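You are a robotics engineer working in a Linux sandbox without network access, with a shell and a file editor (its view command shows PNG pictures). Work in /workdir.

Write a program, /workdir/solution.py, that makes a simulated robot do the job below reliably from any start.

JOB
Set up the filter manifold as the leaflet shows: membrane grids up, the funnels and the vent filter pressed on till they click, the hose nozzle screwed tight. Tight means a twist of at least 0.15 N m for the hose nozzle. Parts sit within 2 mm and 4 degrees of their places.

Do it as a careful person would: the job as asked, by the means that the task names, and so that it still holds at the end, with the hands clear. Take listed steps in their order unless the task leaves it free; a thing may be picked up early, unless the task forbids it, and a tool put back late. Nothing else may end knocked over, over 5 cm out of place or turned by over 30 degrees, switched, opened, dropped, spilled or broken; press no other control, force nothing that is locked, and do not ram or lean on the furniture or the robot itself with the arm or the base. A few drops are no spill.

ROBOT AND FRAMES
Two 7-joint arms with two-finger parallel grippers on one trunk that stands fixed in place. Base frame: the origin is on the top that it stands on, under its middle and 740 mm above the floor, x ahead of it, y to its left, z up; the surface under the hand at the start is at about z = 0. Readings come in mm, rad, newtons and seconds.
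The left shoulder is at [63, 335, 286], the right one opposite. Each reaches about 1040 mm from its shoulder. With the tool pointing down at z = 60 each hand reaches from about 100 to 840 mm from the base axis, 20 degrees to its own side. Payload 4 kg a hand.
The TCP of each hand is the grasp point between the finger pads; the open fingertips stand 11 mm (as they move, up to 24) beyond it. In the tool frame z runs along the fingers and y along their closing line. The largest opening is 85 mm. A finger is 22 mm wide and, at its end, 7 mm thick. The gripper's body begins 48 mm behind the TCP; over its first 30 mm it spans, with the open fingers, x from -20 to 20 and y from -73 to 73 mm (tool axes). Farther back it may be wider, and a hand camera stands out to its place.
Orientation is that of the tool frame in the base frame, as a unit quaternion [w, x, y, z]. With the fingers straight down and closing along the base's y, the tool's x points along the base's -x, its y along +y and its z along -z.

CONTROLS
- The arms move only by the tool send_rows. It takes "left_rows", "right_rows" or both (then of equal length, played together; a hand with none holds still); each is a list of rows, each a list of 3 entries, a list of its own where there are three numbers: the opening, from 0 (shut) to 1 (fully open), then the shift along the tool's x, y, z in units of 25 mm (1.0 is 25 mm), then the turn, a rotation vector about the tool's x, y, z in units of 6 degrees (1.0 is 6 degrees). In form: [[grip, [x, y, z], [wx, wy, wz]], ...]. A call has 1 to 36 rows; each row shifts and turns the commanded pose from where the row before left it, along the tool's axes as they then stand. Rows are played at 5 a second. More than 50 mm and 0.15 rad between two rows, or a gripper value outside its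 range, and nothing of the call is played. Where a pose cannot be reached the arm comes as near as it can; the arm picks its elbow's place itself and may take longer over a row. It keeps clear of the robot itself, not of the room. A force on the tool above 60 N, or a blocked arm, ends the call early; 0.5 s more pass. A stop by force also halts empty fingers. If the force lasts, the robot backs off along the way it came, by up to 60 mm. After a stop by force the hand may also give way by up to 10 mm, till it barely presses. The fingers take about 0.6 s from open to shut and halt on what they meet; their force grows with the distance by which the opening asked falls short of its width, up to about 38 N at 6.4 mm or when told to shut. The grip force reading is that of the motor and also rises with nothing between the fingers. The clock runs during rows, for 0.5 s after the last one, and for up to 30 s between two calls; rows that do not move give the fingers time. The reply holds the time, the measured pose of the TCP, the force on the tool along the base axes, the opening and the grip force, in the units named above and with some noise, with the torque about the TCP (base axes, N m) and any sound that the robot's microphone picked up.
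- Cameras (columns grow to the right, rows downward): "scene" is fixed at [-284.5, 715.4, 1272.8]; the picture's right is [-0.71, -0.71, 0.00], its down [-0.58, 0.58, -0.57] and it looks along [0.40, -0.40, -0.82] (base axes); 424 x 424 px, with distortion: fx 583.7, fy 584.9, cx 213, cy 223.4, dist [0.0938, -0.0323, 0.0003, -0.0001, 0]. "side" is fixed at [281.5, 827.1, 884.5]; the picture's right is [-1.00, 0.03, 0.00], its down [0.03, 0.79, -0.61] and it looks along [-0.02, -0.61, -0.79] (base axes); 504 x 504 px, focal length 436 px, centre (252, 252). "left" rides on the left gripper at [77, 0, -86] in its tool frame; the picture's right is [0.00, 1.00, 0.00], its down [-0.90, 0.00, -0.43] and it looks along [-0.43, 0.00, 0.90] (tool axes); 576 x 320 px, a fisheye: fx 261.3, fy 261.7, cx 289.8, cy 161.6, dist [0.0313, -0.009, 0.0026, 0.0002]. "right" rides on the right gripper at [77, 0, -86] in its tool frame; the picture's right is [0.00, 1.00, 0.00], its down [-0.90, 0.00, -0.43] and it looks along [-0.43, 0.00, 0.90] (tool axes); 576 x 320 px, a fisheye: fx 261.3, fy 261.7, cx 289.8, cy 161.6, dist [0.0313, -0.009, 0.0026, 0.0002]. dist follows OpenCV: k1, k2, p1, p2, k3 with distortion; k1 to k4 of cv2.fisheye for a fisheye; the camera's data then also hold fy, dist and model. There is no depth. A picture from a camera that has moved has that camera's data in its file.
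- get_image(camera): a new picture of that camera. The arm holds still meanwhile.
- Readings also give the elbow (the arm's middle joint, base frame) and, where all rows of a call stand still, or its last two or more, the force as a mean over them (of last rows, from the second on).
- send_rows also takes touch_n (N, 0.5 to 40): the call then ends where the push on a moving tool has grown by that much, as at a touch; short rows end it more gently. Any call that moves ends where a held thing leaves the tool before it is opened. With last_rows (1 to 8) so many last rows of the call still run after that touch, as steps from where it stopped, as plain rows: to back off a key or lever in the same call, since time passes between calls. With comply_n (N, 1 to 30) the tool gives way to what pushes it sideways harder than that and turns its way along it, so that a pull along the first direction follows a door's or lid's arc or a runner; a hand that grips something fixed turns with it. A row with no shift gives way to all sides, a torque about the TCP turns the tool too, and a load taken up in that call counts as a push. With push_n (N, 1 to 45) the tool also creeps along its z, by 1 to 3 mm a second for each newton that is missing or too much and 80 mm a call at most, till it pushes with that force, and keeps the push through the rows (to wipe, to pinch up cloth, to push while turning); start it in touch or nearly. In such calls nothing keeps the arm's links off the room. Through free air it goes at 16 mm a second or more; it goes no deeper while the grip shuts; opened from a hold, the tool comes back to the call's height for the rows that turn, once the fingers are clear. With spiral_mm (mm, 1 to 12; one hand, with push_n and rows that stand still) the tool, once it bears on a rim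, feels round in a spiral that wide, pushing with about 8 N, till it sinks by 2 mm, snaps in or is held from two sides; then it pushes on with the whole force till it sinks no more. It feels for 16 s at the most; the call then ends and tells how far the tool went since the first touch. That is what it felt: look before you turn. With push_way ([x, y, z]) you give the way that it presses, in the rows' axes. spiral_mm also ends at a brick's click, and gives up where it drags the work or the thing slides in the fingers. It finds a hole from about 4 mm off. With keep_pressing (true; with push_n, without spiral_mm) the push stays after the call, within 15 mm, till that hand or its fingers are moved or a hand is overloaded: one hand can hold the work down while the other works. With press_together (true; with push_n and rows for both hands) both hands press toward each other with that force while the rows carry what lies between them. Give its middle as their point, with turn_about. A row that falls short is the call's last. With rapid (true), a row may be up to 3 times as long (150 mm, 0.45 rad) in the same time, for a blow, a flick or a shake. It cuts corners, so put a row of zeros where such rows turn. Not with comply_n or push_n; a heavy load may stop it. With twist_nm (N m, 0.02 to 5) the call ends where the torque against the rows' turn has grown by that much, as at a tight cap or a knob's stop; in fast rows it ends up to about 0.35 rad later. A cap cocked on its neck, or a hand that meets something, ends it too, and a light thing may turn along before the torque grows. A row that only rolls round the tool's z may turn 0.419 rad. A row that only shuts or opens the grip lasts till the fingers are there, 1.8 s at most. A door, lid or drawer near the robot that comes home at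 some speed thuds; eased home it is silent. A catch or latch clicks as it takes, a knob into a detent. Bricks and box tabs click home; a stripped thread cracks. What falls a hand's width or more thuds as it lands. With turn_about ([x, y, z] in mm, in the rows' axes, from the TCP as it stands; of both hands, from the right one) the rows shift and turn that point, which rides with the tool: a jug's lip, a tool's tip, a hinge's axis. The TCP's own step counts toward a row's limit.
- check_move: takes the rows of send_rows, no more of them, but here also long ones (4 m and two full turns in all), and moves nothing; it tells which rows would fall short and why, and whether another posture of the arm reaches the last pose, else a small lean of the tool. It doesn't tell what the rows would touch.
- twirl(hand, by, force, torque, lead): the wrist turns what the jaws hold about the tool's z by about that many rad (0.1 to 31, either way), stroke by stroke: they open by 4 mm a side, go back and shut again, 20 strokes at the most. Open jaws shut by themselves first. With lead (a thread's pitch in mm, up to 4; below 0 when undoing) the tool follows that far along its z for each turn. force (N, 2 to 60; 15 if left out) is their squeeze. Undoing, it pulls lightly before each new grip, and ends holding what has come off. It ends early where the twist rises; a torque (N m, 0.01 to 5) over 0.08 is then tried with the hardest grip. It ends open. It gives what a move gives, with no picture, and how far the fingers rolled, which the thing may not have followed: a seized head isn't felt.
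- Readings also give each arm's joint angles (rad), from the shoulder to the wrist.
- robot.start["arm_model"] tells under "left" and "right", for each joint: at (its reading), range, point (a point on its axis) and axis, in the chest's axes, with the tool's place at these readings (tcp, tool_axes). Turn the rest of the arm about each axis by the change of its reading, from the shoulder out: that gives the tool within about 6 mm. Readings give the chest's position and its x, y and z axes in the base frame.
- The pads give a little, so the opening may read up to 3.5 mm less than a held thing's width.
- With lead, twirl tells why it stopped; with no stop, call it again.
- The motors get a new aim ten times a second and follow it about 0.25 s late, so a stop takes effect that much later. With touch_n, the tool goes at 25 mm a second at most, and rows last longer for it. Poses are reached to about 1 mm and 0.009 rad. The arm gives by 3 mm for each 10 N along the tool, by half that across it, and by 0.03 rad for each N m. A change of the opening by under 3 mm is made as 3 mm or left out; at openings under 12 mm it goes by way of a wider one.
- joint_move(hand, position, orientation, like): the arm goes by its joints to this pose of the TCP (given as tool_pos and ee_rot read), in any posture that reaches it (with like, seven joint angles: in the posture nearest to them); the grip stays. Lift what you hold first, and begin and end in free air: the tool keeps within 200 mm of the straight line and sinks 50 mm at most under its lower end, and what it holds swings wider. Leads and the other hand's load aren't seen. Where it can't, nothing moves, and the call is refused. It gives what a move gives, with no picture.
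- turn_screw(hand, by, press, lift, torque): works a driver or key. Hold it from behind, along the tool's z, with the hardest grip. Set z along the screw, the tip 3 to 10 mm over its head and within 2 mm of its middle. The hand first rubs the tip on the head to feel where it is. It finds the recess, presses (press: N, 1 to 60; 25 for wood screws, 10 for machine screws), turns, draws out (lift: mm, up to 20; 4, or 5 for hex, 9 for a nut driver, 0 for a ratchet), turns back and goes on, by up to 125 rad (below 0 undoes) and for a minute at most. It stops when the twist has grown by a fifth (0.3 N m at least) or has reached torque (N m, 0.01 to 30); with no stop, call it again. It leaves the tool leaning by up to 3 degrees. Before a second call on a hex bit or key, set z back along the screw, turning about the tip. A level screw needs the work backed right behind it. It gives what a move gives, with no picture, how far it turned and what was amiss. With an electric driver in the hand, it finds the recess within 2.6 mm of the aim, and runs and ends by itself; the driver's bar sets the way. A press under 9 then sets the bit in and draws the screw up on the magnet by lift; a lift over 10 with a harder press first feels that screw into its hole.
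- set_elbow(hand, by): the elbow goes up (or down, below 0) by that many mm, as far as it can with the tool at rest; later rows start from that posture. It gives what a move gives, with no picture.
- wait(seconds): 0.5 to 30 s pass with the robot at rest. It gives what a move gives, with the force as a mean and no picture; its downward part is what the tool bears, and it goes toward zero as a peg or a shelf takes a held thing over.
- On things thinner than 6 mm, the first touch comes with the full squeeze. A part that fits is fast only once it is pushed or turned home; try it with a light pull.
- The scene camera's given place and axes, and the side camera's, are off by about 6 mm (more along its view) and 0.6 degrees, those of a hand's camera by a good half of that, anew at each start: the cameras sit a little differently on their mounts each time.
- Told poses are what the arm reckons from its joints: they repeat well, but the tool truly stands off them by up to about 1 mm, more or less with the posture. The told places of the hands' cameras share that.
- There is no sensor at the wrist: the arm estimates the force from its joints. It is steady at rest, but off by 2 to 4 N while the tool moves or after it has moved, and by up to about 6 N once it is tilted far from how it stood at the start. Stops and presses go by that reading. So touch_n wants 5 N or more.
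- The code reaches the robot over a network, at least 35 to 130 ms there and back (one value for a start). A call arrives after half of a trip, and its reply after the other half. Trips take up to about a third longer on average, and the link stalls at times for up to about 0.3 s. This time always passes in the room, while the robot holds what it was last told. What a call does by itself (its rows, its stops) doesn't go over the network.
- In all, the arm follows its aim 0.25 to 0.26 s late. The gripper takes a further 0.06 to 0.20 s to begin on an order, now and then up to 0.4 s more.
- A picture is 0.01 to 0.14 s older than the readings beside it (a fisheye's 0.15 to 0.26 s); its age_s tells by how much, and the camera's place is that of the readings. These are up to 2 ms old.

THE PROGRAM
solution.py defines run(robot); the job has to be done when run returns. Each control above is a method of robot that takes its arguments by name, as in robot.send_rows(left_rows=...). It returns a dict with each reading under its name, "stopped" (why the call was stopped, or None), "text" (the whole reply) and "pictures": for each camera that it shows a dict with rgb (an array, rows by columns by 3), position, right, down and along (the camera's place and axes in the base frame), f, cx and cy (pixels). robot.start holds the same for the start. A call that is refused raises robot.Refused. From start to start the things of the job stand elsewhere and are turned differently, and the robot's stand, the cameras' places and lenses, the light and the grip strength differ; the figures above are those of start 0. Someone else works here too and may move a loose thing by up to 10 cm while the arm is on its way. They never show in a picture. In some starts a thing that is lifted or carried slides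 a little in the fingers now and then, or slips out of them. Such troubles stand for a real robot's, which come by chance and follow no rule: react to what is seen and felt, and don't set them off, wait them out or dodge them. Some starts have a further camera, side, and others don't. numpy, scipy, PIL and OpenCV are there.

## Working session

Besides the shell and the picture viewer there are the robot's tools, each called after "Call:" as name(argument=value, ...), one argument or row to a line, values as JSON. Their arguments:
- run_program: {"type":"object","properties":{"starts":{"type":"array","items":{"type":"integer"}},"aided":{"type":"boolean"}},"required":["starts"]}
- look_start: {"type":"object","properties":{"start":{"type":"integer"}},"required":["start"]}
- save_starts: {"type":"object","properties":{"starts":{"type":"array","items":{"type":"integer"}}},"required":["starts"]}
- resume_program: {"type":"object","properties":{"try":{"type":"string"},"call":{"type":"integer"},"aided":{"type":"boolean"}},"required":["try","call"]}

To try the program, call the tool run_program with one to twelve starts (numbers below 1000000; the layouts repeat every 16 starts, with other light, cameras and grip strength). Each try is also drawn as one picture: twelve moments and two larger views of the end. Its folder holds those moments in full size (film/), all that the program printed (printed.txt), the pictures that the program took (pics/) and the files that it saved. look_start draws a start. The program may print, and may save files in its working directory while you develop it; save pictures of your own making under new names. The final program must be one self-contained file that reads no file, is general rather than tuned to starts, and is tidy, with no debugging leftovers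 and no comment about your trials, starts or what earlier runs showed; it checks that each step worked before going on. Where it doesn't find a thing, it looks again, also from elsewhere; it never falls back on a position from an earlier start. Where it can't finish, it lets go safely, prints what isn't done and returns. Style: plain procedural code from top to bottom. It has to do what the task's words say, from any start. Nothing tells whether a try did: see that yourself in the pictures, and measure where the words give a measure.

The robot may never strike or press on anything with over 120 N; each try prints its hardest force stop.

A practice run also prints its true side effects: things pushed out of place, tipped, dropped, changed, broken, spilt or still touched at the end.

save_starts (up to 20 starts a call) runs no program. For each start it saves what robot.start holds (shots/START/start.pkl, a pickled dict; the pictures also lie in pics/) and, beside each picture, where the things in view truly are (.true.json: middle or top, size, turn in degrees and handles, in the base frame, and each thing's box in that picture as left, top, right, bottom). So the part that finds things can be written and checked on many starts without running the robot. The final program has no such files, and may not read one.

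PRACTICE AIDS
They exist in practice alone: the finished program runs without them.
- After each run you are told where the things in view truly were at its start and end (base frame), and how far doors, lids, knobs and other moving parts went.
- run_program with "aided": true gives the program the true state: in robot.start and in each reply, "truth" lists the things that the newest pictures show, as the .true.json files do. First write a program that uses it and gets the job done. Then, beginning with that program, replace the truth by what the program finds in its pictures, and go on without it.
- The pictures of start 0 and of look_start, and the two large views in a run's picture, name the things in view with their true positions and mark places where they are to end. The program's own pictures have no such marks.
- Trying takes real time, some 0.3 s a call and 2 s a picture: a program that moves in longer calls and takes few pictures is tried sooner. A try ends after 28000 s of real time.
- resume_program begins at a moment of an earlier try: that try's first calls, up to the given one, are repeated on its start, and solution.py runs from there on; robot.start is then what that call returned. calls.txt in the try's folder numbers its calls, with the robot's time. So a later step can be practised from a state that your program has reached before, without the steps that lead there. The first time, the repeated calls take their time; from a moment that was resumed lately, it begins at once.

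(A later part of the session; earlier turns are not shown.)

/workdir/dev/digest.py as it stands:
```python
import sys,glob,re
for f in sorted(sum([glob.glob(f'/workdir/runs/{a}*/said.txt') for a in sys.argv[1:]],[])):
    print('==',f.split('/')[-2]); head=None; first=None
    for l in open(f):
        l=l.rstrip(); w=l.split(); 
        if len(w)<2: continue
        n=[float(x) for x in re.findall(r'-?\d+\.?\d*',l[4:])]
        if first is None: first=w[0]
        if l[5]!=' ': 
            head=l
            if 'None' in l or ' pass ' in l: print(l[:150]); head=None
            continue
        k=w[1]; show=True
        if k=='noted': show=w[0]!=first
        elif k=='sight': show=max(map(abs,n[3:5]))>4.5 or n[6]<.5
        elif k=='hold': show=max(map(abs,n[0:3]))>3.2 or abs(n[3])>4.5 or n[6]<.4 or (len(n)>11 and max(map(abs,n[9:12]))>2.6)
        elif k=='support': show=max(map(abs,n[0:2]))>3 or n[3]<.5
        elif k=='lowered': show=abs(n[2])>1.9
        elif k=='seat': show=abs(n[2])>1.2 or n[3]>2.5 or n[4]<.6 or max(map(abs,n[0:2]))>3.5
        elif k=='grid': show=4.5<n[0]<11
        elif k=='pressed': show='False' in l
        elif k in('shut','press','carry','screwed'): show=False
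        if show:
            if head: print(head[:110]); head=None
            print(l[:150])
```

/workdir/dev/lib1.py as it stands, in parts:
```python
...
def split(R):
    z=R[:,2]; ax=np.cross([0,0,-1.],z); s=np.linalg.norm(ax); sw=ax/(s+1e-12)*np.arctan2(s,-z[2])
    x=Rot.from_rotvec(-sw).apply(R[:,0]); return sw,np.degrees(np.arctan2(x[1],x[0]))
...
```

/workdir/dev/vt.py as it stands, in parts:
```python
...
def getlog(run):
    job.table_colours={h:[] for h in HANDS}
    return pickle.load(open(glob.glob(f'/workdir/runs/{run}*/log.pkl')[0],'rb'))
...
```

Call:
run_program(
  starts=[92,93,94,95,96,97,98,99],
  aided=true,
)

```text
start 92: the program ran to its end; ended at 1032 s after 573 calls; force stops 0; side effects: none; picture: runs/053_start92/film.png
truly, at the start (base frame, mm): steel manifold middle [231.0, -199.0, 51.0], turned -87.0 degrees; rubber bung middle [358.0, -37.0, 15.0], turned -63.0 degrees; rubber bung middle [227.0, 109.0, 15.0], turned -73.0 degrees; rubber bung middle [127.0, 139.0, 15.0], turned -91.0 degrees; filter base middle [319.0, 236.0, 28.0], turned -54.0 degrees; filter base middle [357.0, 184.0, 28.0], turned -54.0 degrees; filter base middle [396.0, 132.0, 28.0], turned -54.0 degrees; membrane disc middle [381.0, -482.0, 25.0], turned -53.0 degrees; membrane disc middle [420.0, -533.0, 25.0], turned -53.0 degrees; membrane disc middle [459.0, -585.0, 25.0], turned -53.0 degrees; filter funnel middle [260.0, -467.0, 34.0], turned -104.0 degrees; filter funnel middle [137.0, -504.0, 34.0], turned -65.0 degrees; filter funnel middle [150.0, -644.0, 34.0], turned -101.0 degrees; vent filter middle [220.0, 297.0, 28.0], turned -108.0 degrees; hose nozzle middle [324.0, -320.0, 21.0], turned -81.0 degrees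; leaflet middle [574.0, -157.0, 133.0], turned -74.0 degrees
truly, at the end (base frame, mm): steel manifold middle [231.0, -199.0, 51.0], turned -87.0 degrees; rubber bung middle [231.0, -200.0, 101.0], turned 139.0 degrees; rubber bung middle [236.0, -299.0, 101.0], turned -59.0 degrees; rubber bung middle [225.0, -100.0, 101.0], turned -48.0 degrees; filter base middle [226.0, -100.0, 111.0], turned 171.0 degrees; filter base middle [231.0, -199.0, 111.0], turned 7.0 degrees; filter base middle [236.0, -299.0, 111.0], turned -84.0 degrees; membrane disc middle [236.0, -298.0, 134.0], turned 37.0 degrees; membrane disc middle [231.0, -199.0, 134.0], turned 114.0 degrees; membrane disc middle [226.0, -99.0, 134.0], turned -54.0 degrees; filter funnel middle [231.0, -199.0, 161.0], turned -29.0 degrees; filter funnel middle [226.0, -100.0, 161.0], turned 24.0 degrees; filter funnel middle [236.0, -299.0, 161.0], turned -74.0 degrees; vent filter middle [222.0, -34.0, 86.0], turned -109.0 degrees; hose nozzle middle [240.0, -364.0, 89.0], turned -110.0 degrees; membrane rest middle [420.0, -533.0, 11.0], turned -53.0 degrees
calls 574 pics 51 cpu 40

start 93: the program ran to its end; ended at 1009 s after 594 calls; force stops 0; side effects: none; picture: runs/053_start93/film.png
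truly, at the start (base frame, mm): steel manifold middle [259.0, 212.0, 51.0], turned -95.0 degrees; rubber bung middle [258.0, 469.0, 15.0], turned -117.0 degrees; rubber bung middle [123.0, 439.0, 15.0], turned -104.0 degrees; rubber bung middle [185.0, 603.0, 15.0], turned -96.0 degrees; filter base middle [328.0, 649.0, 28.0], turned -72.0 degrees; filter base middle [348.0, 588.0, 28.0], turned -72.0 degrees; filter base middle [368.0, 526.0, 28.0], turned -72.0 degrees; membrane disc middle [388.0, -59.0, 25.0], turned -100.0 degrees; membrane disc middle [376.0, -123.0, 25.0], turned -100.0 degrees; membrane disc middle [365.0, -187.0, 25.0], turned -100.0 degrees; filter funnel middle [109.0, -8.0, 34.0], turned -81.0 degrees; filter funnel middle [160.0, -112.0, 34.0], turned -88.0 degrees; filter funnel middle [296.0, -272.0, 34.0], turned -71.0 degrees; vent filter middle [97.0, 669.0, 28.0], turned -107.0 degrees; hose nozzle middle [408.0, 138.0, 21.0], turned -82.0 degrees; drying block middle [348.0, 588.0, 13.0], turned -72.0 degrees
truly, at the end (base frame, mm): steel manifold middle [259.0, 211.0, 51.0], turned -94.0 degrees; rubber bung middle [259.0, 211.0, 101.0], turned -144.0 degrees; rubber bung middle [267.0, 310.0, 101.0], turned 88.0 degrees; rubber bung middle [252.0, 112.0, 101.0], turned -97.0 degrees; filter base middle [268.0, 310.0, 111.0], turned -74.0 degrees; filter base middle [259.0, 211.0, 111.0], turned 153.0 degrees; filter base middle [252.0, 112.0, 111.0], turned -133.0 degrees; membrane disc middle [259.0, 212.0, 134.0], turned -56.0 degrees; membrane disc middle [252.0, 112.0, 134.0], turned -161.0 degrees; membrane disc middle [268.0, 311.0, 134.0], turned -147.0 degrees; filter funnel middle [259.0, 211.0, 161.0], turned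 -50.0 degrees; filter funnel middle [252.0, 112.0, 161.0], turned -88.0 degrees; filter funnel middle [268.0, 310.0, 161.0], turned -71.0 degrees; vent filter middle [272.0, 376.0, 86.0], turned -63.0 degrees; hose nozzle middle [247.0, 47.0, 89.0], turned 178.0 degrees; vent block middle [98.0, 670.0, 9.0], turned -107.0 degrees
calls 595 pics 57 cpu 46

start 94: the program ran to its end; ended at 1035 s after 567 calls; force stops 0; side effects: none; picture: runs/053_start94/film.png
truly, at the start (base frame, mm): steel manifold middle [252.0, 98.0, 51.0], turned -87.0 degrees; rubber bung middle [364.0, 285.0, 15.0], turned -128.0 degrees; rubber bung middle [202.0, 401.0, 15.0], turned -98.0 degrees; rubber bung middle [259.0, 532.0, 15.0], turned -94.0 degrees; filter base middle [388.0, 544.0, 28.0], turned -109.0 degrees; filter base middle [367.0, 482.0, 28.0], turned -109.0 degrees; filter base middle [347.0, 421.0, 28.0], turned -109.0 degrees; membrane disc middle [364.0, -188.0, 25.0], turned -97.0 degrees; membrane disc middle [357.0, -252.0, 25.0], turned -97.0 degrees; membrane disc middle [349.0, -317.0, 25.0], turned -97.0 degrees; filter funnel middle [106.0, -28.0, 34.0], turned -122.0 degrees; filter funnel middle [117.0, -197.0, 34.0], turned -126.0 degrees; filter funnel middle [175.0, -310.0, 34.0], turned -54.0 degrees; vent filter middle [155.0, 479.0, 28.0], turned -58.0 degrees; hose nozzle middle [362.0, -79.0, 21.0], turned -97.0 degrees; leaflet middle [570.0, 37.0, 133.0], turned -106.0 degrees
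truly, at the end (base frame, mm): steel manifold middle [252.0, 98.0, 51.0], turned -87.0 degrees; rubber bung middle [258.0, -2.0, 101.0], turned -125.0 degrees; rubber bung middle [246.0, 198.0, 101.0], turned 110.0 degrees; rubber bung middle [252.0, 98.0, 101.0], turned -95.0 degrees; filter base middle [253.0, 98.0, 111.0], turned -154.0 degrees; filter base middle [246.0, 198.0, 111.0], turned 147.0 degrees; filter base middle [258.0, -2.0, 111.0], turned 56.0 degrees; membrane disc middle [252.0, 98.0, 134.0], turned -101.0 degrees; membrane disc middle [259.0, -3.0, 134.0], turned -156.0 degrees; membrane disc middle [245.0, 198.0, 134.0], turned 51.0 degrees; filter funnel middle [253.0, 98.0, 161.0], turned 133.0 degrees; filter funnel middle [258.0, -2.0, 161.0], turned -140.0 degrees; filter funnel middle [246.0, 198.0, 161.0], turned -54.0 degrees; vent filter middle [242.0, 262.0, 86.0], turned -178.0 degrees; hose nozzle middle [261.0, -67.0, 89.0], turned 20.0 degrees; vent block middle [155.0, 479.0, 9.0], turned -58.0 degrees
calls 568 pics 51 cpu 43

start 95: the program ran to its end; ended at 1152 s after 645 calls; force stops 0; side effects: none; picture: runs/053_start95/film.png
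truly, at the start (base frame, mm): steel manifold middle [207.0, 111.0, 51.0], turned -84.0 degrees; rubber bung middle [260.0, 361.0, 15.0], turned -78.0 degrees; rubber bung middle [284.0, 458.0, 15.0], turned -67.0 degrees; rubber bung middle [282.0, 538.0, 15.0], turned -53.0 degrees; filter base middle [372.0, 476.0, 28.0], turned -92.0 degrees; filter base middle [370.0, 411.0, 28.0], turned -92.0 degrees; filter base middle [367.0, 346.0, 28.0], turned -92.0 degrees; membrane disc middle [464.0, -183.0, 25.0], turned -125.0 degrees; membrane disc middle [427.0, -237.0, 25.0], turned -125.0 degrees; membrane disc middle [390.0, -290.0, 25.0], turned -125.0 degrees; filter funnel middle [271.0, -160.0, 34.0], turned -87.0 degrees; filter funnel middle [160.0, -204.0, 34.0], turned -56.0 degrees; filter funnel middle [205.0, -335.0, 34.0], turned -65.0 degrees; vent filter middle [130.0, 499.0, 28.0], turned -79.0 degrees; hose nozzle middle [397.0, -30.0, 21.0], turned -85.0 degrees; leaflet middle [552.0, 169.0, 133.0], turned -85.0 degrees
truly, at the end (base frame, mm): steel manifold middle [207.0, 110.0, 51.0], turned -83.0 degrees; rubber bung middle [207.0, 111.0, 101.0], turned -94.0 degrees; rubber bung middle [218.0, 10.0, 101.0], turned -51.0 degrees; rubber bung middle [196.0, 210.0, 101.0], turned -139.0 degrees; filter base middle [196.0, 209.0, 111.0], turned 148.0 degrees; filter base middle [218.0, 10.0, 111.0], turned 59.0 degrees; filter base middle [207.0, 111.0, 111.0], turned 133.0 degrees; membrane disc middle [196.0, 210.0, 134.0], turned -3.0 degrees; membrane disc middle [207.0, 110.0, 134.0], turned -155.0 degrees; membrane disc middle [218.0, 10.0, 134.0], turned -153.0 degrees; filter funnel middle [218.0, 10.0, 161.0], turned -87.0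 degrees; filter funnel middle [207.0, 111.0, 161.0], turned 169.0 degrees; filter funnel middle [196.0, 209.0, 161.0], turned 86.0 degrees; vent filter middle [188.0, 274.0, 86.0], turned -169.0 degrees; hose nozzle middle [226.0, -54.0, 89.0], turned -144.0 degrees; vent block middle [130.0, 498.0, 9.0], turned -79.0 degrees
calls 646 pics 66 cpu 61

start 96: the program ran to its end; ended at 1140 s after 630 calls; force stops 0; side effects: none; picture: runs/053_start96/film.png
truly, at the start (base frame, mm): steel manifold middle [212.0, 106.0, 51.0], turned -93.0 degrees; rubber bung middle [181.0, 366.0, 15.0], turned -91.0 degrees; rubber bung middle [202.0, 434.0, 15.0], turned -68.0 degrees; rubber bung middle [270.0, 481.0, 15.0], turned -84.0 degrees; filter base middle [402.0, 492.0, 28.0], turned -53.0 degrees; filter base middle [441.0, 440.0, 28.0], turned -53.0 degrees; filter base middle [480.0, 388.0, 28.0], turned -53.0 degrees; membrane disc middle [353.0, -172.0, 25.0], turned -91.0 degrees; membrane disc middle [352.0, -237.0, 25.0], turned -91.0 degrees; membrane disc middle [350.0, -302.0, 25.0], turned -91.0 degrees; filter funnel middle [160.0, -166.0, 34.0], turned -100.0 degrees; filter funnel middle [152.0, -256.0, 34.0], turned -108.0 degrees; filter funnel middle [252.0, -345.0, 34.0], turned -59.0 degrees; vent filter middle [254.0, 607.0, 28.0], turned -58.0 degrees; hose nozzle middle [352.0, -100.0, 21.0], turned -120.0 degrees; leaflet middle [529.0, 64.0, 133.0], turned -81.0 degrees
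truly, at the end (base frame, mm): steel manifold middle [212.0, 106.0, 51.0], turned -93.0 degrees; rubber bung middle [217.0, 206.0, 101.0], turned -74.0 degrees; rubber bung middle [212.0, 107.0, 101.0], turned -103.0 degrees; rubber bung middle [207.0, 7.0, 101.0], turned -111.0 degrees; filter base middle [216.0, 206.0, 111.0], turned -98.0 degrees; filter base middle [207.0, 7.0, 111.0], turned -128.0 degrees; filter base middle [212.0, 107.0, 111.0], turned -38.0 degrees; membrane disc middle [207.0, 7.0, 134.0], turned -150.0 degrees; membrane disc middle [212.0, 107.0, 134.0], turned -150.0 degrees; membrane disc middle [216.0, 207.0, 134.0], turned 43.0 degrees; filter funnel middle [207.0, 7.0, 161.0], turned 35.0 degrees; filter funnel middle [216.0, 206.0, 161.0], turned -105.0 degrees; filter funnel middle [212.0, 107.0, 161.0], turned 92.0 degrees; vent filter middle [220.0, 271.0, 86.0], turned -117.0 degrees; hose nozzle middle [204.0, -59.0, 89.0], turned 102.0 degrees; vent block middle [254.0, 607.0, 9.0], turned -58.0 degrees
calls 631 pics 60 cpu 51

start 97: the program ran to its end; ended at 987 s after 564 calls; force stops 0; side effects: none; picture: runs/053_start97/film.png
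truly, at the start (base frame, mm): steel manifold middle [217.0, -86.0, 51.0], turned -86.0 degrees; rubber bung middle [115.0, 148.0, 15.0], turned -57.0 degrees; rubber bung middle [183.0, 218.0, 15.0], turned -80.0 degrees; rubber bung middle [124.0, 226.0, 15.0], turned -93.0 degrees; filter base middle [307.0, 355.0, 28.0], turned -81.0 degrees; filter base middle [317.0, 291.0, 28.0], turned -81.0 degrees; filter base middle [327.0, 227.0, 28.0], turned -81.0 degrees; membrane disc middle [353.0, -373.0, 25.0], turned -105.0 degrees; membrane disc middle [337.0, -436.0, 25.0], turned -105.0 degrees; membrane disc middle [320.0, -498.0, 25.0], turned -105.0 degrees; filter funnel middle [203.0, -366.0, 34.0], turned -76.0 degrees; filter funnel middle [204.0, -451.0, 34.0], turned -91.0 degrees; filter funnel middle [226.0, -558.0, 34.0], turned -76.0 degrees; vent filter middle [225.0, 351.0, 28.0], turned -90.0 degrees; hose nozzle middle [331.0, -251.0, 21.0], turned -63.0 degrees; membrane rest middle [337.0, -436.0, 11.0], turned -105.0 degrees
truly, at the end (base frame, mm): steel manifold middle [218.0, -86.0, 51.0], turned -86.0 degrees; rubber bung middle [224.0, -185.0, 101.0], turned -51.0 degrees; rubber bung middle [218.0, -86.0, 101.0], turned -74.0 degrees; rubber bung middle [212.0, 13.0, 101.0], turned -12.0 degrees; filter base middle [212.0, 13.0, 111.0], turned -66.0 degrees; filter base middle [218.0, -86.0, 111.0], turned -169.0 degrees; filter base middle [224.0, -185.0, 111.0], turned -32.0 degrees; membrane disc middle [218.0, -86.0, 134.0], turned -108.0 degrees; membrane disc middle [224.0, -185.0, 134.0], turned -43.0 degrees; membrane disc middle [213.0, 13.0, 134.0], turned -104.0 degrees; filter funnel middle [212.0, 13.0, 161.0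], turned -61.0 degrees; filter funnel middle [218.0, -86.0, 161.0], turned -17.0 degrees; filter funnel middle [224.0, -185.0, 161.0], turned 45.0 degrees; vent filter middle [207.0, 79.0, 86.0], turned 153.0 degrees; hose nozzle middle [229.0, -250.0, 89.0], turned -63.0 degrees; membrane rest middle [337.0, -436.0, 11.0], turned -105.0 degrees
calls 565 pics 51 cpu 42

start 98: the program ran to its end; ended at 1090 s after 587 calls; force stops 0; side effects: none; picture: runs/053_start98/film.png
truly, at the start (base frame, mm): steel manifold middle [250.0, 106.0, 51.0], turned -89.0 degrees; rubber bung middle [111.0, 261.0, 15.0], turned -89.0 degrees; rubber bung middle [145.0, 436.0, 15.0], turned -121.0 degrees; rubber bung middle [301.0, 411.0, 15.0], turned -121.0 degrees; filter base middle [371.0, 516.0, 28.0], turned -75.0 degrees; filter base middle [388.0, 454.0, 28.0], turned -75.0 degrees; filter base middle [405.0, 391.0, 28.0], turned -75.0 degrees; membrane disc middle [398.0, -186.0, 25.0], turned -79.0 degrees; membrane disc middle [410.0, -250.0, 25.0], turned -79.0 degrees; membrane disc middle [423.0, -314.0, 25.0], turned -79.0 degrees; filter funnel middle [146.0, -62.0, 34.0], turned -77.0 degrees; filter funnel middle [115.0, -149.0, 34.0], turned -71.0 degrees; filter funnel middle [213.0, -229.0, 34.0], turned -59.0 degrees; vent filter middle [266.0, 566.0, 28.0], turned -66.0 degrees; hose nozzle middle [397.0, -83.0, 21.0], turned -106.0 degrees; leaflet middle [572.0, 112.0, 133.0], turned -81.0 degrees
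truly, at the end (base frame, mm): steel manifold middle [250.0, 106.0, 51.0], turned -89.0 degrees; rubber bung middle [248.0, 207.0, 101.0], turned -90.0 degrees; rubber bung middle [250.0, 107.0, 101.0], turned -161.0 degrees; rubber bung middle [251.0, 6.0, 101.0], turned -137.0 degrees; filter base middle [250.0, 106.0, 111.0], turned -136.0 degrees; filter base middle [249.0, 207.0, 111.0], turned -30.0 degrees; filter base middle [251.0, 6.0, 111.0], turned -167.0 degrees; membrane disc middle [249.0, 207.0, 134.0], turned -64.0 degrees; membrane disc middle [251.0, 6.0, 134.0], turned -153.0 degrees; membrane disc middle [251.0, 106.0, 134.0], turned -79.0 degrees; filter funnel middle [251.0, 6.0, 161.0], turned -2.0 degrees; filter funnel middle [250.0, 106.0, 161.0], turned -42.0 degrees; filter funnel middle [249.0, 207.0, 161.0], turned -22.0 degrees; vent filter middle [247.0, 271.0, 86.0], turned -125.0 degrees; hose nozzle middle [252.0, -59.0, 89.0], turned 14.0 degrees; vent block middle [266.0, 566.0, 9.0], turned -66.0 degrees
calls 588 pics 57 cpu 86

start 99: the program ran to its end; ended at 1044 s after 585 calls; force stops 0; side effects: none; picture: runs/053_start99/film.png
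truly, at the start (base frame, mm): steel manifold middle [223.0, -88.0, 51.0], turned -93.0 degrees; rubber bung middle [237.0, 173.0, 15.0], turned -90.0 degrees; rubber bung middle [117.0, 194.0, 15.0], turned -121.0 degrees; rubber bung middle [246.0, 337.0, 15.0], turned -73.0 degrees; filter base middle [344.0, 286.0, 28.0], turned -75.0 degrees; filter base middle [361.0, 223.0, 28.0], turned -75.0 degrees; filter base middle [378.0, 160.0, 28.0], turned -75.0 degrees; membrane disc middle [356.0, -398.0, 25.0], turned -94.0 degrees; membrane disc middle [350.0, -463.0, 25.0], turned -94.0 degrees; membrane disc middle [345.0, -528.0, 25.0], turned -94.0 degrees; filter funnel middle [236.0, -371.0, 34.0], turned -97.0 degrees; filter funnel middle [156.0, -437.0, 34.0], turned -88.0 degrees; filter funnel middle [172.0, -521.0, 34.0], turned -116.0 degrees; vent filter middle [164.0, 271.0, 28.0], turned -119.0 degrees; hose nozzle middle [336.0, -325.0, 21.0], turned -71.0 degrees; leaflet middle [546.0, -202.0, 133.0], turned -80.0 degrees
truly, at the end (base frame, mm): steel manifold middle [222.0, -89.0, 51.0], turned -93.0 degrees; rubber bung middle [221.0, -89.0, 101.0], turned -121.0 degrees; rubber bung middle [215.0, -188.0, 101.0], turned -75.0 degrees; rubber bung middle [227.0, 10.0, 101.0], turned 157.0 degrees; filter base middle [227.0, 11.0, 111.0], turned 150.0 degrees; filter base middle [221.0, -88.0, 111.0], turned -121.0 degrees; filter base middle [215.0, -188.0, 111.0], turned 15.0 degrees; membrane disc middle [215.0, -188.0, 134.0], turned -34.0 degrees; membrane disc middle [221.0, -88.0, 134.0], turned -4.0 degrees; membrane disc middle [227.0, 11.0, 134.0], turned -95.0 degrees; filter funnel middle [221.0, -88.0, 161.0], turned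 -52.0 degrees; filter funnel middle [227.0, 11.0, 161.0], turned 91.0 degrees; filter funnel middle [215.0, -188.0, 161.0], turned -56.0 degrees; vent filter middle [232.0, 76.0, 86.0], turned 30.0 degrees; hose nozzle middle [212.0, -253.0, 89.0], turned -71.0 degrees; membrane rest middle [350.0, -463.0, 11.0], turned -94.0 degrees
calls 586 pics 51 cpu 42
```

```bash
cd /workdir/dev; python3 digest.py 053 | grep -v "noted\|straighten\| direct "; grep -h screwed ../runs/053*/said.txt
```

```text
== 053_start92
  58 manifold [231.9 -198.8 93.0] l[3.4 -3.4 -11.9 -0.16 0.02 0.25] r[-2.1 -0.25 -3.2 0.35 -0.29 -0.14] [474.0
 304   seat [-1.6 -0.12 -1.6] 1.8 0.90 err [-1.9 -0.60 -1.6] tilt 2 0
 369   support bung [3.4 0.88 -0.00] 0.95
 398   lowered [-0.28 0.63 25.0 -0.06 -0.03 -0.10] [0.30 -0.60 0.60] True False
 413   hold [-2.1 0.34 -3.8] [1.3 -0.57 0.02] 0.36 0.82 47.1 err [0.60 -0.00 0.90] tilt 1 0
== 053_start93
  72   lowered [0.03 -0.90 3.7 0.11 -0.23 -0.25] [0.10 -0.50 -0.20] True False
  73   lowered [-0.17 -0.80 3.6 -0.05 0.41 0.24] [-0.40 0.30 0.30] True False
 426   support filter base [-0.80 -3.1 0.00] 0.90
 470   SLIP [340.5 -61.4 161.9]
 481   likely 12 [318.0 -72.0 3.0] 0.95 [330.0 -68.0 25.0] 0.52 [480.0 150.0 25.0] 0.18 err [21.5 10.6 161.9] tilt 0 0
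 487   examine membrane [318.0 -72.0 3.0] [318.8 -73.0 0.25] [0.00 0.01 1.00] 0.94 err [-0.20 -0.90 0.20] tilt 1 0
 510   lowered [0.24 -0.10 -2.0 0.07 0.16 0.06] [-1.0 0.60 1.5] True False
== 053_start94
  61 manifold [252.9 98.2 93.4] l[1.3 -0.36 -2.3 -0.18 0.08 -0.15] r[-2.1 -0.60 5.5 -0.15 0.12 -0.29] [474.0 4
 423   lowered [-0.44 -0.24 -2.0 0.11 -0.06 0.04] [-0.40 -0.80 1.9] True False
 523   hold [-0.36 0.14 -3.4] [0.64 -0.05 -0.00] 0.44 0.61 54.8 err [-0.40 -1.3 3.3] tilt 1 0
 527   lowered [-0.27 -0.25 3.7 0.10 0.02 0.08] [-0.30 0.10 1.4] True False
== 053_start95
  55 manifold [206.5 109.5 96.5] l[-0.32 -1.5 -1.5 -0.28 0.64 -0.19] r[-0.46 0.86 7.0 -0.33 -0.08 0.44] [458.0
 287   NOT PICKED None None [0.20 0.04 0.13 -0.23 0.23 -0.23] [-20 32 31 133 -42 24 86]
 295   examine bung [281.9 537.4 14.5] [257.2 531.4 34.9] [0.34 -0.91 0.23] 0.00 err [16.4 42.8 23.4] tilt 77 70
 305   likely 4 [246.0 474.0 16.0] 0.51 err [35.9 62.4 14.5] tilt 0 70
 312   examine bung [246.0 474.0 15.9] [251.4 487.4 9.7] [-0.38 -0.85 0.36] 0.63 err [-0.30 -0.30 0.00] tilt 69 70
 332   seat [-0.59 1.3 -1.3] 1.5 0.98 err [-1.1 -1.1 -1.3] tilt 2 0
 350   seat [-1.4 0.41 -1.9] 1.7 0.90 err [-1.8 -1.2 -1.9] tilt 2 0
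 399   lowered [0.21 -0.18 24.2 -0.08 0.17 0.07] [-0.70 1.2 1.9] True False
 504   SLIP [347.5 -25.0 159.5]
 515   likely 19 [368.0 -50.0 3.0] 0.94 [472.0 196.0 3.0] 0.31 [508.0 -8.0 25.0] 0.30 [470.0 180.0 25.0] 0.29 err [129.5 -36.0 28.5] tilt 0 0
 521   examine membrane [368.0 -50.0 3.0] [369.7 -51.8 1.8] [-0.03 0.02 1.00] 0.93 err [0.60 -1.7 1.8] tilt 2 0
 545   lowered [0.36 -0.04 -2.2 -0.16 -0.27 0.23] [-0.70 0.20 2.3] True False
 621   grid 5.3
 630   lowered [-0.00 0.08 2.2 0.36 -0.25 -0.06] [-0.90 0.80 1.7] True False
== 053_start96
  60 manifold [212.8 107.5 87.1] l[2.7 -0.20 -1.5 0.09 0.12 0.11] r[-1.4 1.7 1.8 0.13 -0.29 -0.36] [434.0 48.0
  76   PUT DOWN [325.0 0.00 0.00] True 0.00
  85   lowered [0.46 0.33 18.5 0.34 -0.00 -0.11] [0.30 -0.80 0.70] True False
  94   examine hose nozzle [325.0 0.00 20.0] [325.0 0.08 0.43] [-0.00 -0.00 1.00] 0.75 err [0.00 0.00 0.40] tilt 0 0
 116   MANIFOLD AGAIN [214.0 109.0 87.7] [212.8 107.5 87.1]
 357   seat [-1.2 0.29 -2.3] 0.87 0.98 err [-0.90 0.40 -2.3] tilt 1 0
 371   lowered [-0.71 -0.04 12.0 0.10 -0.13 0.13] [-1.6 1.6 -0.40] True False
 375   seat [-0.87 0.40 -1.5] 0.93 0.91 err [-0.50 1.1 -1.5] tilt 1 0
 396   seat [-1.3 -1.2 -1.4] 0.77 0.86 err [-0.60 -0.30 -1.4] tilt 1 0
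 547   hold [2.1 0.04 -0.54] [0.16 -0.45 0.00] 0.36 0.51 56.0 err [0.70 1.0 1.1] tilt 0 0
 615   hold [-1.7 -0.09 -7.4] [0.25 -0.17 -0.07] 0.20 0.54 54.5 err [1.3 1.0 0.10] tilt 0 2
== 053_start97
  58 manifold [216.8 -84.6 93.6] l[-2.3 -1.6 -1.4 -0.06 -0.44 0.15] r[-0.42 -2.1 -1.9 -0.05 -0.38 0.18] [482.0
 270   lowered [-0.54 -1.6 2.7 0.05 0.26 0.12] [-2.2 -2.1 -4.3] True True
 387   lowered [0.09 0.11 24.5 -0.25 -0.36 -0.10] [0.30 2.8 0.70] True False
 491   lowered [0.43 -0.27 2.5 -0.23 -0.11 0.16] [2.5 -0.80 0.30] True False
 546   grid 9.9
== 053_start98
  55 manifold [250.0 107.8 90.8] l[0.79 0.91 0.21 -0.08 -0.14 -0.12] r[-3.4 -2.0 -9.0 0.09 0.28 0.01] [474.0 9
 374   seat [-1.2 -0.10 -1.7] 0.50 0.95 err [-0.50 1.0 -1.7] tilt 0 0
 537   sight funnel [211.0 -226.1 -0.00] [-3.0 3.9 -0.00] 0.03 err [-9.0 -60.1 -0.00] tilt 0 0
 549   likely 75 [220.0 -168.0 34.0] 0.67 [414.0 -300.0 28.0] 0.30 [406.0 -266.0 28.0] 0.28 [390.0 -186.0 28.0] 0.24 err [-9.0 -60.1 34.0] tilt 0 0
 555   examine funnel [220.0 -168.0 34.0] [220.2 -166.3 0.36] [-0.00 -0.00 1.00] 0.70 err [0.20 -0.40 0.40] tilt 0 0
 555   ring 23.2 0.00
== 053_start99
  57 manifold [221.6 -87.8 86.8] l[3.1 1.3 -2.2 -0.22 -0.42 -0.42] r[1.5 -2.2 -4.9 -0.49 -0.01 -0.12] [450.0 -
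 363   seat [1.1 0.39 -1.6] 1.1 0.92 err [-0.70 1.8 -1.6] tilt 1 0
 402   lowered [-0.41 -0.08 25.2 0.02 -0.01 -0.26] [0.40 0.80 0.20] True False
 403   lowered [-0.21 0.32 24.4 0.02 -0.01 -0.26] [-0.50 0.10 -1.4] True False
 404   spiral [-0.51 1.0 -1.1 0.06 -0.61 -0.51] [0.30 -1.2 1.1] False
 425   lowered [0.10 0.65 24.6 -0.08 -0.02 -0.21] [-1.4 1.4 0.10] True False
 261   screwed 0120100000000000001200000100123
 249   screwed 000000012000100100001000000123
 242   screwed 000000000000000000000000123
 249   screwed 001000000000000000000000010123
 307   screwed 100000000000010010010000000123
 250   screwed 001000000000000010000010000123
 231   screwed 000000000000000000000000123
 271   screwed 000000000000000000000000000000123
```

```bash
cd /workdir/dev && sed -n 1,45p ../runs/053_start96/said.txt | cut -c1-200; sed -n '/^ 28[0-9]/,/^ 33[0-9]/p' ../runs/053_start95/said.txt | cut -c1-200 | head -40
```

```text
   3   straighten [130 -37 68 91 35 102 122] 85
   6   straightened [66 -19 37 120 12 76 147]
  40   straighten [-95 -21 -152 112 -12 50 152] 85
  43   straightened [-8 -20 -45 118 -15 78 163]
  60 manifold [212.8 107.5 87.1] l[2.7 -0.20 -1.5 0.09 0.12 0.11] r[-1.4 1.7 1.8 0.13 -0.29 -0.36] [434.0 48.0 9.0]
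  60   noted bung [202.0 436.0 0.00] 0.81
  60   noted bung [182.0 366.0 0.00] 0.80
  60   noted bung [270.0 482.0 0.00] 0.79
  60   noted hose nozzle [352.0 -100.0 0.00] 0.55
  60   noted vent filter [254.0 608.0 5.0] 0.56
  60   noted membrane [354.0 -172.0 22.0] 0.97
  60   noted membrane [352.0 -236.0 22.0] 0.97
  60   noted membrane [350.0 -302.0 22.0] 0.97
  60   noted filter base [442.0 440.0 5.0] 0.67
  60   noted filter base [480.0 388.0 5.0] 0.66
  60   noted filter base [404.0 492.0 5.0] 0.63
  60   noted funnel [252.0 -346.0 0.00] 0.65
  60   noted funnel [154.0 -256.0 0.00] 0.51
  60   noted funnel [162.0 -168.0 0.00] 0.49
  60 hose nozzle -165 direct right 0.00 [352.0 -100.0 26.4 60.0 0.00 -0.00] 0.00 t 118.4
  66   sight hose nozzle [351.5 -101.0 0.02] [-0.50 -1.0 0.02] 0.80 err [-0.50 -1.0 0.00] tilt 0 0
  72   shut 28.0 40.1 [-0.20 -0.20 3.2]
  73   carry 125
  76   PUT DOWN [325.0 0.00 0.00] True 0.00
  85   lowered [0.46 0.33 18.5 0.34 -0.00 -0.11] [0.30 -0.80 0.70] True False
  94   examine hose nozzle [325.0 0.00 20.0] [325.0 0.08 0.43] [-0.00 -0.00 1.00] 0.75 err [0.00 0.00 0.40] tilt 0 0
 116   MANIFOLD AGAIN [214.0 109.0 87.7] [212.8 107.5 87.1]
 116 hose nozzle -165 direct left 0.00 [325.0 0.04 26.4 0.00 0.00 -0.00] 0.00 t 245.4
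 121   sight hose nozzle [325.5 1.6 -0.02] [0.54 1.5 -0.02] 0.73 err [0.50 1.6 -0.00] tilt 0 0
 124   shut 28.0 39.8 [1.2 0.70 1.0]
 125   carry 125
 128   hold [-1.0 -1.1 -1.4] [1.2 0.01 0.01] 0.42 0.75 28.0 err [0.70 0.00 1.2] tilt 1 1
 128   support stud [0.10 0.05 0.00] 0.83
 131   lowered [0.51 -0.67 1.7 -0.05 0.04 0.05] [1.0 -1.3 0.40] True False
 307   screwed 100000000000010010010000000123
 309 vent filter 165 direct left -16.0 [259.2 608.0 45.5 0.00 -16.0 -0.00] 2.5 t 571.9
 312   sight vent filter [253.9 608.2 5.0] [-0.08 0.20 -0.00] 0.73 err [-0.10 1.2 -0.50] tilt 0 0
 316   shut 35.2 39.5 [-1.2 2.2 2.9]
 317   carry 125
 320   hold [-2.9 -0.47 0.81] [2.3 -1.8 -0.55] 0.40 0.68 35.2 err [0.10 1.9 0.10] tilt 3 4
 320   support socket [-1.5 0.73 0.00] 0.91
 323   lowered [-0.20 1.0 0.34 0.00 -0.11 0.26] [0.00 1.5 1.8] True False
 327   pressed 4 11.7 True
 331 bung -100 direct left -4.0 [271.1 482.6 41.5 30.0 -4.0 -0.00] 0.75 t 611.0
 334   sight bung [271.0 482.3 -0.04] [0.98 0.33 -0.04] 0.88 err [1.0 1.3 -0.00] tilt 0 0
 281 bung -100 direct left 0.00 [280.0 538.0 40.7 0.00 0.00 -0.00] 0.00 t 490.1
 284   sight bung [281.9 537.4 -0.01] [1.9 -0.56 -0.01] 0.86 err [-0.10 -0.60 -0.00] tilt 0 0
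 287   shut 0.00 28.2 [-1.8 0.40 -0.60]
 287   NOT PICKED None None [0.20 0.04 0.13 -0.23 0.23 -0.23] [-20 32 31 133 -42 24 86]
 295   examine bung [281.9 537.4 14.5] [257.2 531.4 34.9] [0.34 -0.91 0.23] 0.00 err [16.4 42.8 23.4] tilt 77 70
 305   likely 4 [246.0 474.0 16.0] 0.51 err [35.9 62.4 14.5] tilt 0 70
 312   examine bung [246.0 474.0 15.9] [251.4 487.4 9.7] [-0.38 -0.85 0.36] 0.63 err [-0.30 -0.30 0.00] tilt 69 70
 312 bung -100 direct left -8.0 [284.4 457.4 42.0 -15.0 -8.0 -0.00] 1.4 t 549.8
 315   sight bung [283.8 458.2 0.02] [1.8 0.22 0.02] 0.79 err [-0.20 0.20 0.00] tilt 0 0
 319   shut 27.3 34.9 [-0.20 -0.20 2.9]
 320   carry 125
 323   hold [-1.1 1.5 1.9] [0.90 -0.46 -0.12] 0.66 0.76 27.3 err [-0.70 -1.4 -0.30] tilt 1 1
 323   support cup [0.34 -0.51 -0.01] 0.83
 329   lowered [0.08 0.95 -0.61 -0.12 0.06 0.16] [-0.40 0.60 1.3] True False
 332   seat [-0.59 1.3 -1.3] 1.5 0.98 err [-1.1 -1.1 -1.3] tilt 2 0
```

```bash
cd /workdir/dev && cat t51.py; python3 t51.py 053_start96 70 88 | cut -c1-260; python3 t51.py 053_start95 282 290 | cut -c1-260
```

```text
from vt import *
L=getlog(sys.argv[1]); a,b=int(sys.argv[2]),int(sys.argv[3])
for i in range(a,b):
    n,k,r,who=L[i]
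    if n=='get_image': continue
    h=k.get('hand') or ('left' if 'left_rows' in k else 'right')
    ax=Rotation.from_quat(np.roll(r[h+'_ee_rot'],-1)).as_matrix(); p=pose_of(np.array(r[h+'_tool_pos']),ax)
    print(i,n[:6],h,p.round(),np.degrees(r[h+'_joint angles']).round(),natural_joints(h,p)[0].round()[:2],r['stopped'] or '',' '.join(w.split(':')[0] for w in who[3:]))
70 send_r right [ 352. -101.   26.   60.    0.   -0.] [  9.  45. -42. 120.  53.  36. -28.] [38. 36.]  fit_part pick_up settle move send
71 send_r right [ 352. -101.   26.   60.    0.   -0.] [  9.  45. -42. 120.  53.  36. -28.] [38. 36.]  fit_part pick_up set_opening send
72 send_r right [ 352. -100.   81.   60.    0.   -0.] [  3.  40. -50. 117.  45.  44. -21.] [38. 29.]  fit_part pick_up nudge move send
73 send_r right [211. -81. 151. 105.  -0.   0.] [  4.  31. -74. 126.  39.  52.   2.] [59. 12.]  fit_part insert line_up carry travel send
74 set_el right [211. -81. 151. 105.  -0.   0.] [ 19.  18. -49. 126.  20.  44.  24.] [59. 12.]  fit_part insert line_up carry travel raise_elbow
75 send_r right [211. -82. 150. 105.  -0.   0.] [ 18.  18. -49. 126.  20.  43.  24.] [59. 12.]  fit_part insert line_up carry travel move send
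76 send_r right [324.   1. 299.   0.  -0.  -0.] [ 28.  20. -34.  87.  11.  76. -62.] [51. 17.]  fit_part put_down <genexpr> travel send
77 send_r right [325.   1.  81.   0.   0.   0.] [ 34.  36. -25. 108.  23.  40. -72.] [51. 33.]  fit_part put_down <genexpr> travel move send
78 send_r right [325.  -0.  51.  -0.  -0.   0.] [ 34.  39. -24. 110.  26.  36. -75.] [51. 37.]  fit_part put_down settle move send
79 send_r right [325.  -0.  51.  -0.  -0.   0.] [ 34.  39. -24. 110.  26.  36. -75.] [51. 37.]  fit_part put_down settle move send
80 send_r right [325.  -0.  51.   0.   0.  -0.] [ 35.  39. -24. 109.  26.  36. -75.] [51. 37.]  fit_part put_down settle move send
81 send_r right [324.   0.  51.  -0.   0.  -0.] [ 35.  39. -23. 109.  26.  36. -75.] [52. 37.]  fit_part put_down settle move send
82 send_r right [324.   0.  52.  -0.  -0.   0.] [ 35.  39. -24. 110.  25.  36. -75.] [51. 37.]  fit_part put_down settle move send
83 send_r right [326.   0.  51.   0.  -0.   0.] [ 34.  40. -24. 109.  26.  36. -74.] [51. 37.]  fit_part put_down settle move send
84 send_r right [325.   0.  45.   0.  -0.  -0.] [ 35.  40. -23. 109.  26.  36. -75.] [51. 38.] stopped in row 7 (right hand): the force on the tool changed by as much as was asked; the commanded pose now lies on the row's line, as far along as the tool got fit
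85 send_r right [325.   0.  45.   0.  -0.  -0.] [ 35.  40. -23. 109.  26.  36. -75.] [51. 38.]  fit_part put_down let_go set_opening send
86 send_r right [325.   0. 100.   0.  -0.  -0.] [ 33.  34. -27. 107.  22.  44. -71.] [51. 31.]  fit_part put_down let_go nudge move send
87 send_r right [325.  -0. 240.  -0.  -0.  -0.] [ 28.  23. -33.  95.  13.  67. -64.] [51. 19.]  fit_part put_down examine close_views travel send
282 send_r left [280. 538.  96.   0.   0.  -0.] [-13.  24.  40. 131. -29.  34.  75.] [-44.  21.]  fit_part pick_up travel move send
284 send_r left [281. 538.  41.  -0.   0.  -0.] [-21.  32.  30. 133. -42.  24.  87.] [-43.  30.]  fit_part pick_up move send
285 send_r left [282. 537.  40.   0.  -0.   0.] [-20.  32.  31. 133. -42.  24.  86.] [-43.  30.]  fit_part pick_up settle move send
286 send_r left [282. 537.  41.   0.  -0.   0.] [-20.  32.  31. 133. -42.  24.  86.] [-43.  30.]  fit_part pick_up set_opening send
287 send_r left [282. 537.  41.   0.  -0.   0.] [-20.  32.  31. 133. -42.  24.  86.] [-43.  30.]  fit_part pick_up let_go set_opening send
288 send_r left [282. 537.  96.   0.  -0.   0.] [-10.  24.  42. 131. -29.  34.  75.] [-43.  21.]  fit_part pick_up let_go nudge move send
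289 send_r left [281. 537. 240.  -0.   0.   0.] [  6.   4.  53. 117.  -4.  60.  49.] [-43.   4.]  fit_part pick_up examine close_views travel send
```

```bash
cd /workdir/dev && cat > /tmp/q1.py <<'EOF'
from vt import *
def show(run,a,b,h):
    L=getlog(run)
    for i in range(a,b):
        n,k,r,who=L[i]
        if n=='get_image':
            T=r.get('truth') or []
            print(i,'image',[(t['name'],t['centre'],t['tilt']) for t in T if 'bung' in t['name'] or 'nozzle' in t['name']]); continue
        print(i,n[:6],np.round(r[h+'_tool_pos'],1),r[h+'_grip_width'],r[h+'_gripper_force'],r[h+'_force'],r['time_s'],[l for l in r['text'].split('\n') if 'sound' in l or 'hear' in l])
show('053_start96',64,88,'right')
show('053_start95',280,297,'left')
EOF
PYTHONPATH=. python3 /tmp/q1.py | cut -c1-300
```

```text
Traceback (most recent call last):
  File "/tmp/q1.py", line 1, in <module>
    from vt import *
  File "/workdir/dev/vt.py", line 2, in <module>
    from common import *
  File "/workdir/dev/common.py", line 1, in <module>
    import json,pickle,glob,os,numpy as np,cv2
ModuleNotFoundError: No module named 'cv2'
```

```bash
cd /workdir/dev && PYTHONPATH=.:$PYTHONPATH python3 /tmp/q1.py | cut -c1-300
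```

```text
64 send_r [351.3 -99.8  81.8] 42.5 0.2 [0.9, 0.2, 2.2] 149.8 []
65 image [('rubber bung', [181.0, 366.0, 15.0], 0), ('rubber bung', [202.0, 434.0, 15.0], 0), ('rubber bung', [270.0, 481.0, 15.0], 0), ('hose nozzle', [352.0, -100.0, 21.0], 0)]
66 send_r [ 352.1 -101.3   26. ] 42.5 0.1 [0.0, 0.6, 2.5] 153.2 []
67 send_r [ 351.6 -100.7   27. ] 42.5 0.1 [0.0, 0.2, 2.1] 154.2 []
68 send_r [ 351.2 -101.3   26.1] 42.5 0.1 [-0.9, -0.4, 2.4] 155.3 []
69 send_r [ 351.1 -101.4   27.1] 42.5 0.1 [-1.1, -0.6, 2.8] 156.3 []
70 send_r [ 351.5 -101.1   26.2] 42.5 0.1 [-0.3, -0.1, 3.1] 157.3 []
71 send_r [ 351.7 -101.1   26.3] 28.0 40.1 [-0.2, -0.2, 3.2] 158.7 []
72 send_r [ 351.9 -100.5   81.2] 11.2 39.4 [-1.5, -0.3, -0.3] 161.8 []
73 send_r [211.  -81.2 150.7] 11.2 39.7 [-0.2, -1.1, 0.4] 165.1 []
74 set_el [210.7 -80.9 150.6] 11.2 39.9 [-0.2, -1.2, 0.8] 166.9 []
75 send_r [211.4 -81.6 150.4] 11.2 39.8 [-0.2, -2.0, 1.8] 167.9 []
76 send_r [324.1   0.9 299.4] 11.2 39.8 [-0.3, 1.0, 0.5] 174.1 []
77 send_r [324.6   0.7  81.1] 11.2 39.7 [-1.3, 0.3, 1.0] 176.3 []
78 send_r [325.1  -0.5  51.1] 11.2 39.6 [-0.9, -0.4, 2.2] 177.8 []
79 send_r [325.2  -0.4  51.4] 11.2 39.6 [-0.9, -0.4, 2.2] 178.8 []
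80 send_r [325.2  -0.4  51.1] 11.2 39.9 [-0.6, -0.1, 2.3] 179.9 []
81 send_r [324.2   0.3  50.7] 11.2 39.7 [-1.0, -0.5, 2.1] 180.9 []
82 send_r [324.4   0.3  51.6] 11.2 39.5 [0.4, 0.4, 2.1] 181.9 []
83 send_r [325.9   0.1  51.3] 11.2 39.6 [-0.6, 1.0, 2.0] 182.9 []
84 send_r [325.4   0.3  44.7] 11.2 40.0 [-0.3, 0.2, 2.7] 184.9 []
85 send_r [325.4   0.3  44.7] 42.0 0.1 [0.0, 0.5, 2.3] 186.4 []
86 send_r [325.3   0.3  99.9] 42.0 0.2 [-0.1, -0.8, 0.6] 188.4 []
87 send_r [324.8  -0.4 240.4] 85.2 0.0 [-0.1, 0.5, 0.2] 190.2 []
280 send_r [192.5 267.9 158.5] 49.3 0.0 [-0.3, -1.1, -0.5] 490.1 []
281 send_r [279.8 537.7 299.7] 49.3 0.1 [-1.2, -0.7, -0.4] 495.0 []
282 send_r [280.2 538.1  95.7] 49.3 0.0 [-1.3, 0.1, -0.3] 497.7 []
283 image [('rubber bung', [260.0, 361.0, 15.0], 0), ('rubber bung', [284.0, 458.0, 15.0], 0), ('rubber bung', [282.0, 538.0, 15.0], 0), ('hose nozzle', [226.0, -54.0, 89.0], 0)]
284 send_r [281.4 537.7  40.9] 49.3 0.3 [-1.0, 0.6, 0.1] 501.0 []
285 send_r [281.8 537.3  40.5] 49.3 0.0 [-1.8, 0.4, -0.4] 502.0 []
286 send_r [281.7 537.4  40.6] 0.0 28.2 [-1.8, 0.4, -0.6] 503.4 []
287 send_r [281.7 537.4  40.6] 49.6 0.0 [-1.8, 0.4, -0.6] 504.8 []
288 send_r [281.9 537.2  96. ] 49.6 0.1 [-0.5, 0.9, -1.8] 506.8 []
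289 send_r [281.  536.6 239.9] 85.3 0.0 [-0.5, 0.5, -0.5] 508.3 []
290 send_r [282.7 538.1 104.1] 85.3 0.2 [-0.8, -0.1, -0.4] 509.9 []
291 image [('rubber bung', [260.0, 361.0, 15.0], 0), ('rubber bung', [284.0, 458.0, 15.0], 0), ('rubber bung', [246.0, 475.0, 15.0], 70), ('hose nozzle', [226.0, -54.0, 89.0], 0)]
292 send_r [281.2 535.9 239.9] 85.3 0.0 [-0.6, 0.4, -0.6] 514.8 []
293 send_r [282.3 538.  105.2] 85.3 0.0 [-0.8, -0.2, -0.8] 516.4 []
294 image [('rubber bung', [260.0, 361.0, 15.0], 0), ('rubber bung', [284.0, 458.0, 15.0], 0), ('rubber bung', [246.0, 475.0, 15.0], 70), ('hose nozzle', [226.0, -54.0, 89.0], 0)]
295 send_r [268.8 539.8 319.3] 85.3 0.0 [-0.5, 0.3, -0.8] 527.1 []
296 set_el [269.  539.8 319.4] 85.3 0.1 [-0.7, 0.3, -1.4] 529.3 []
```

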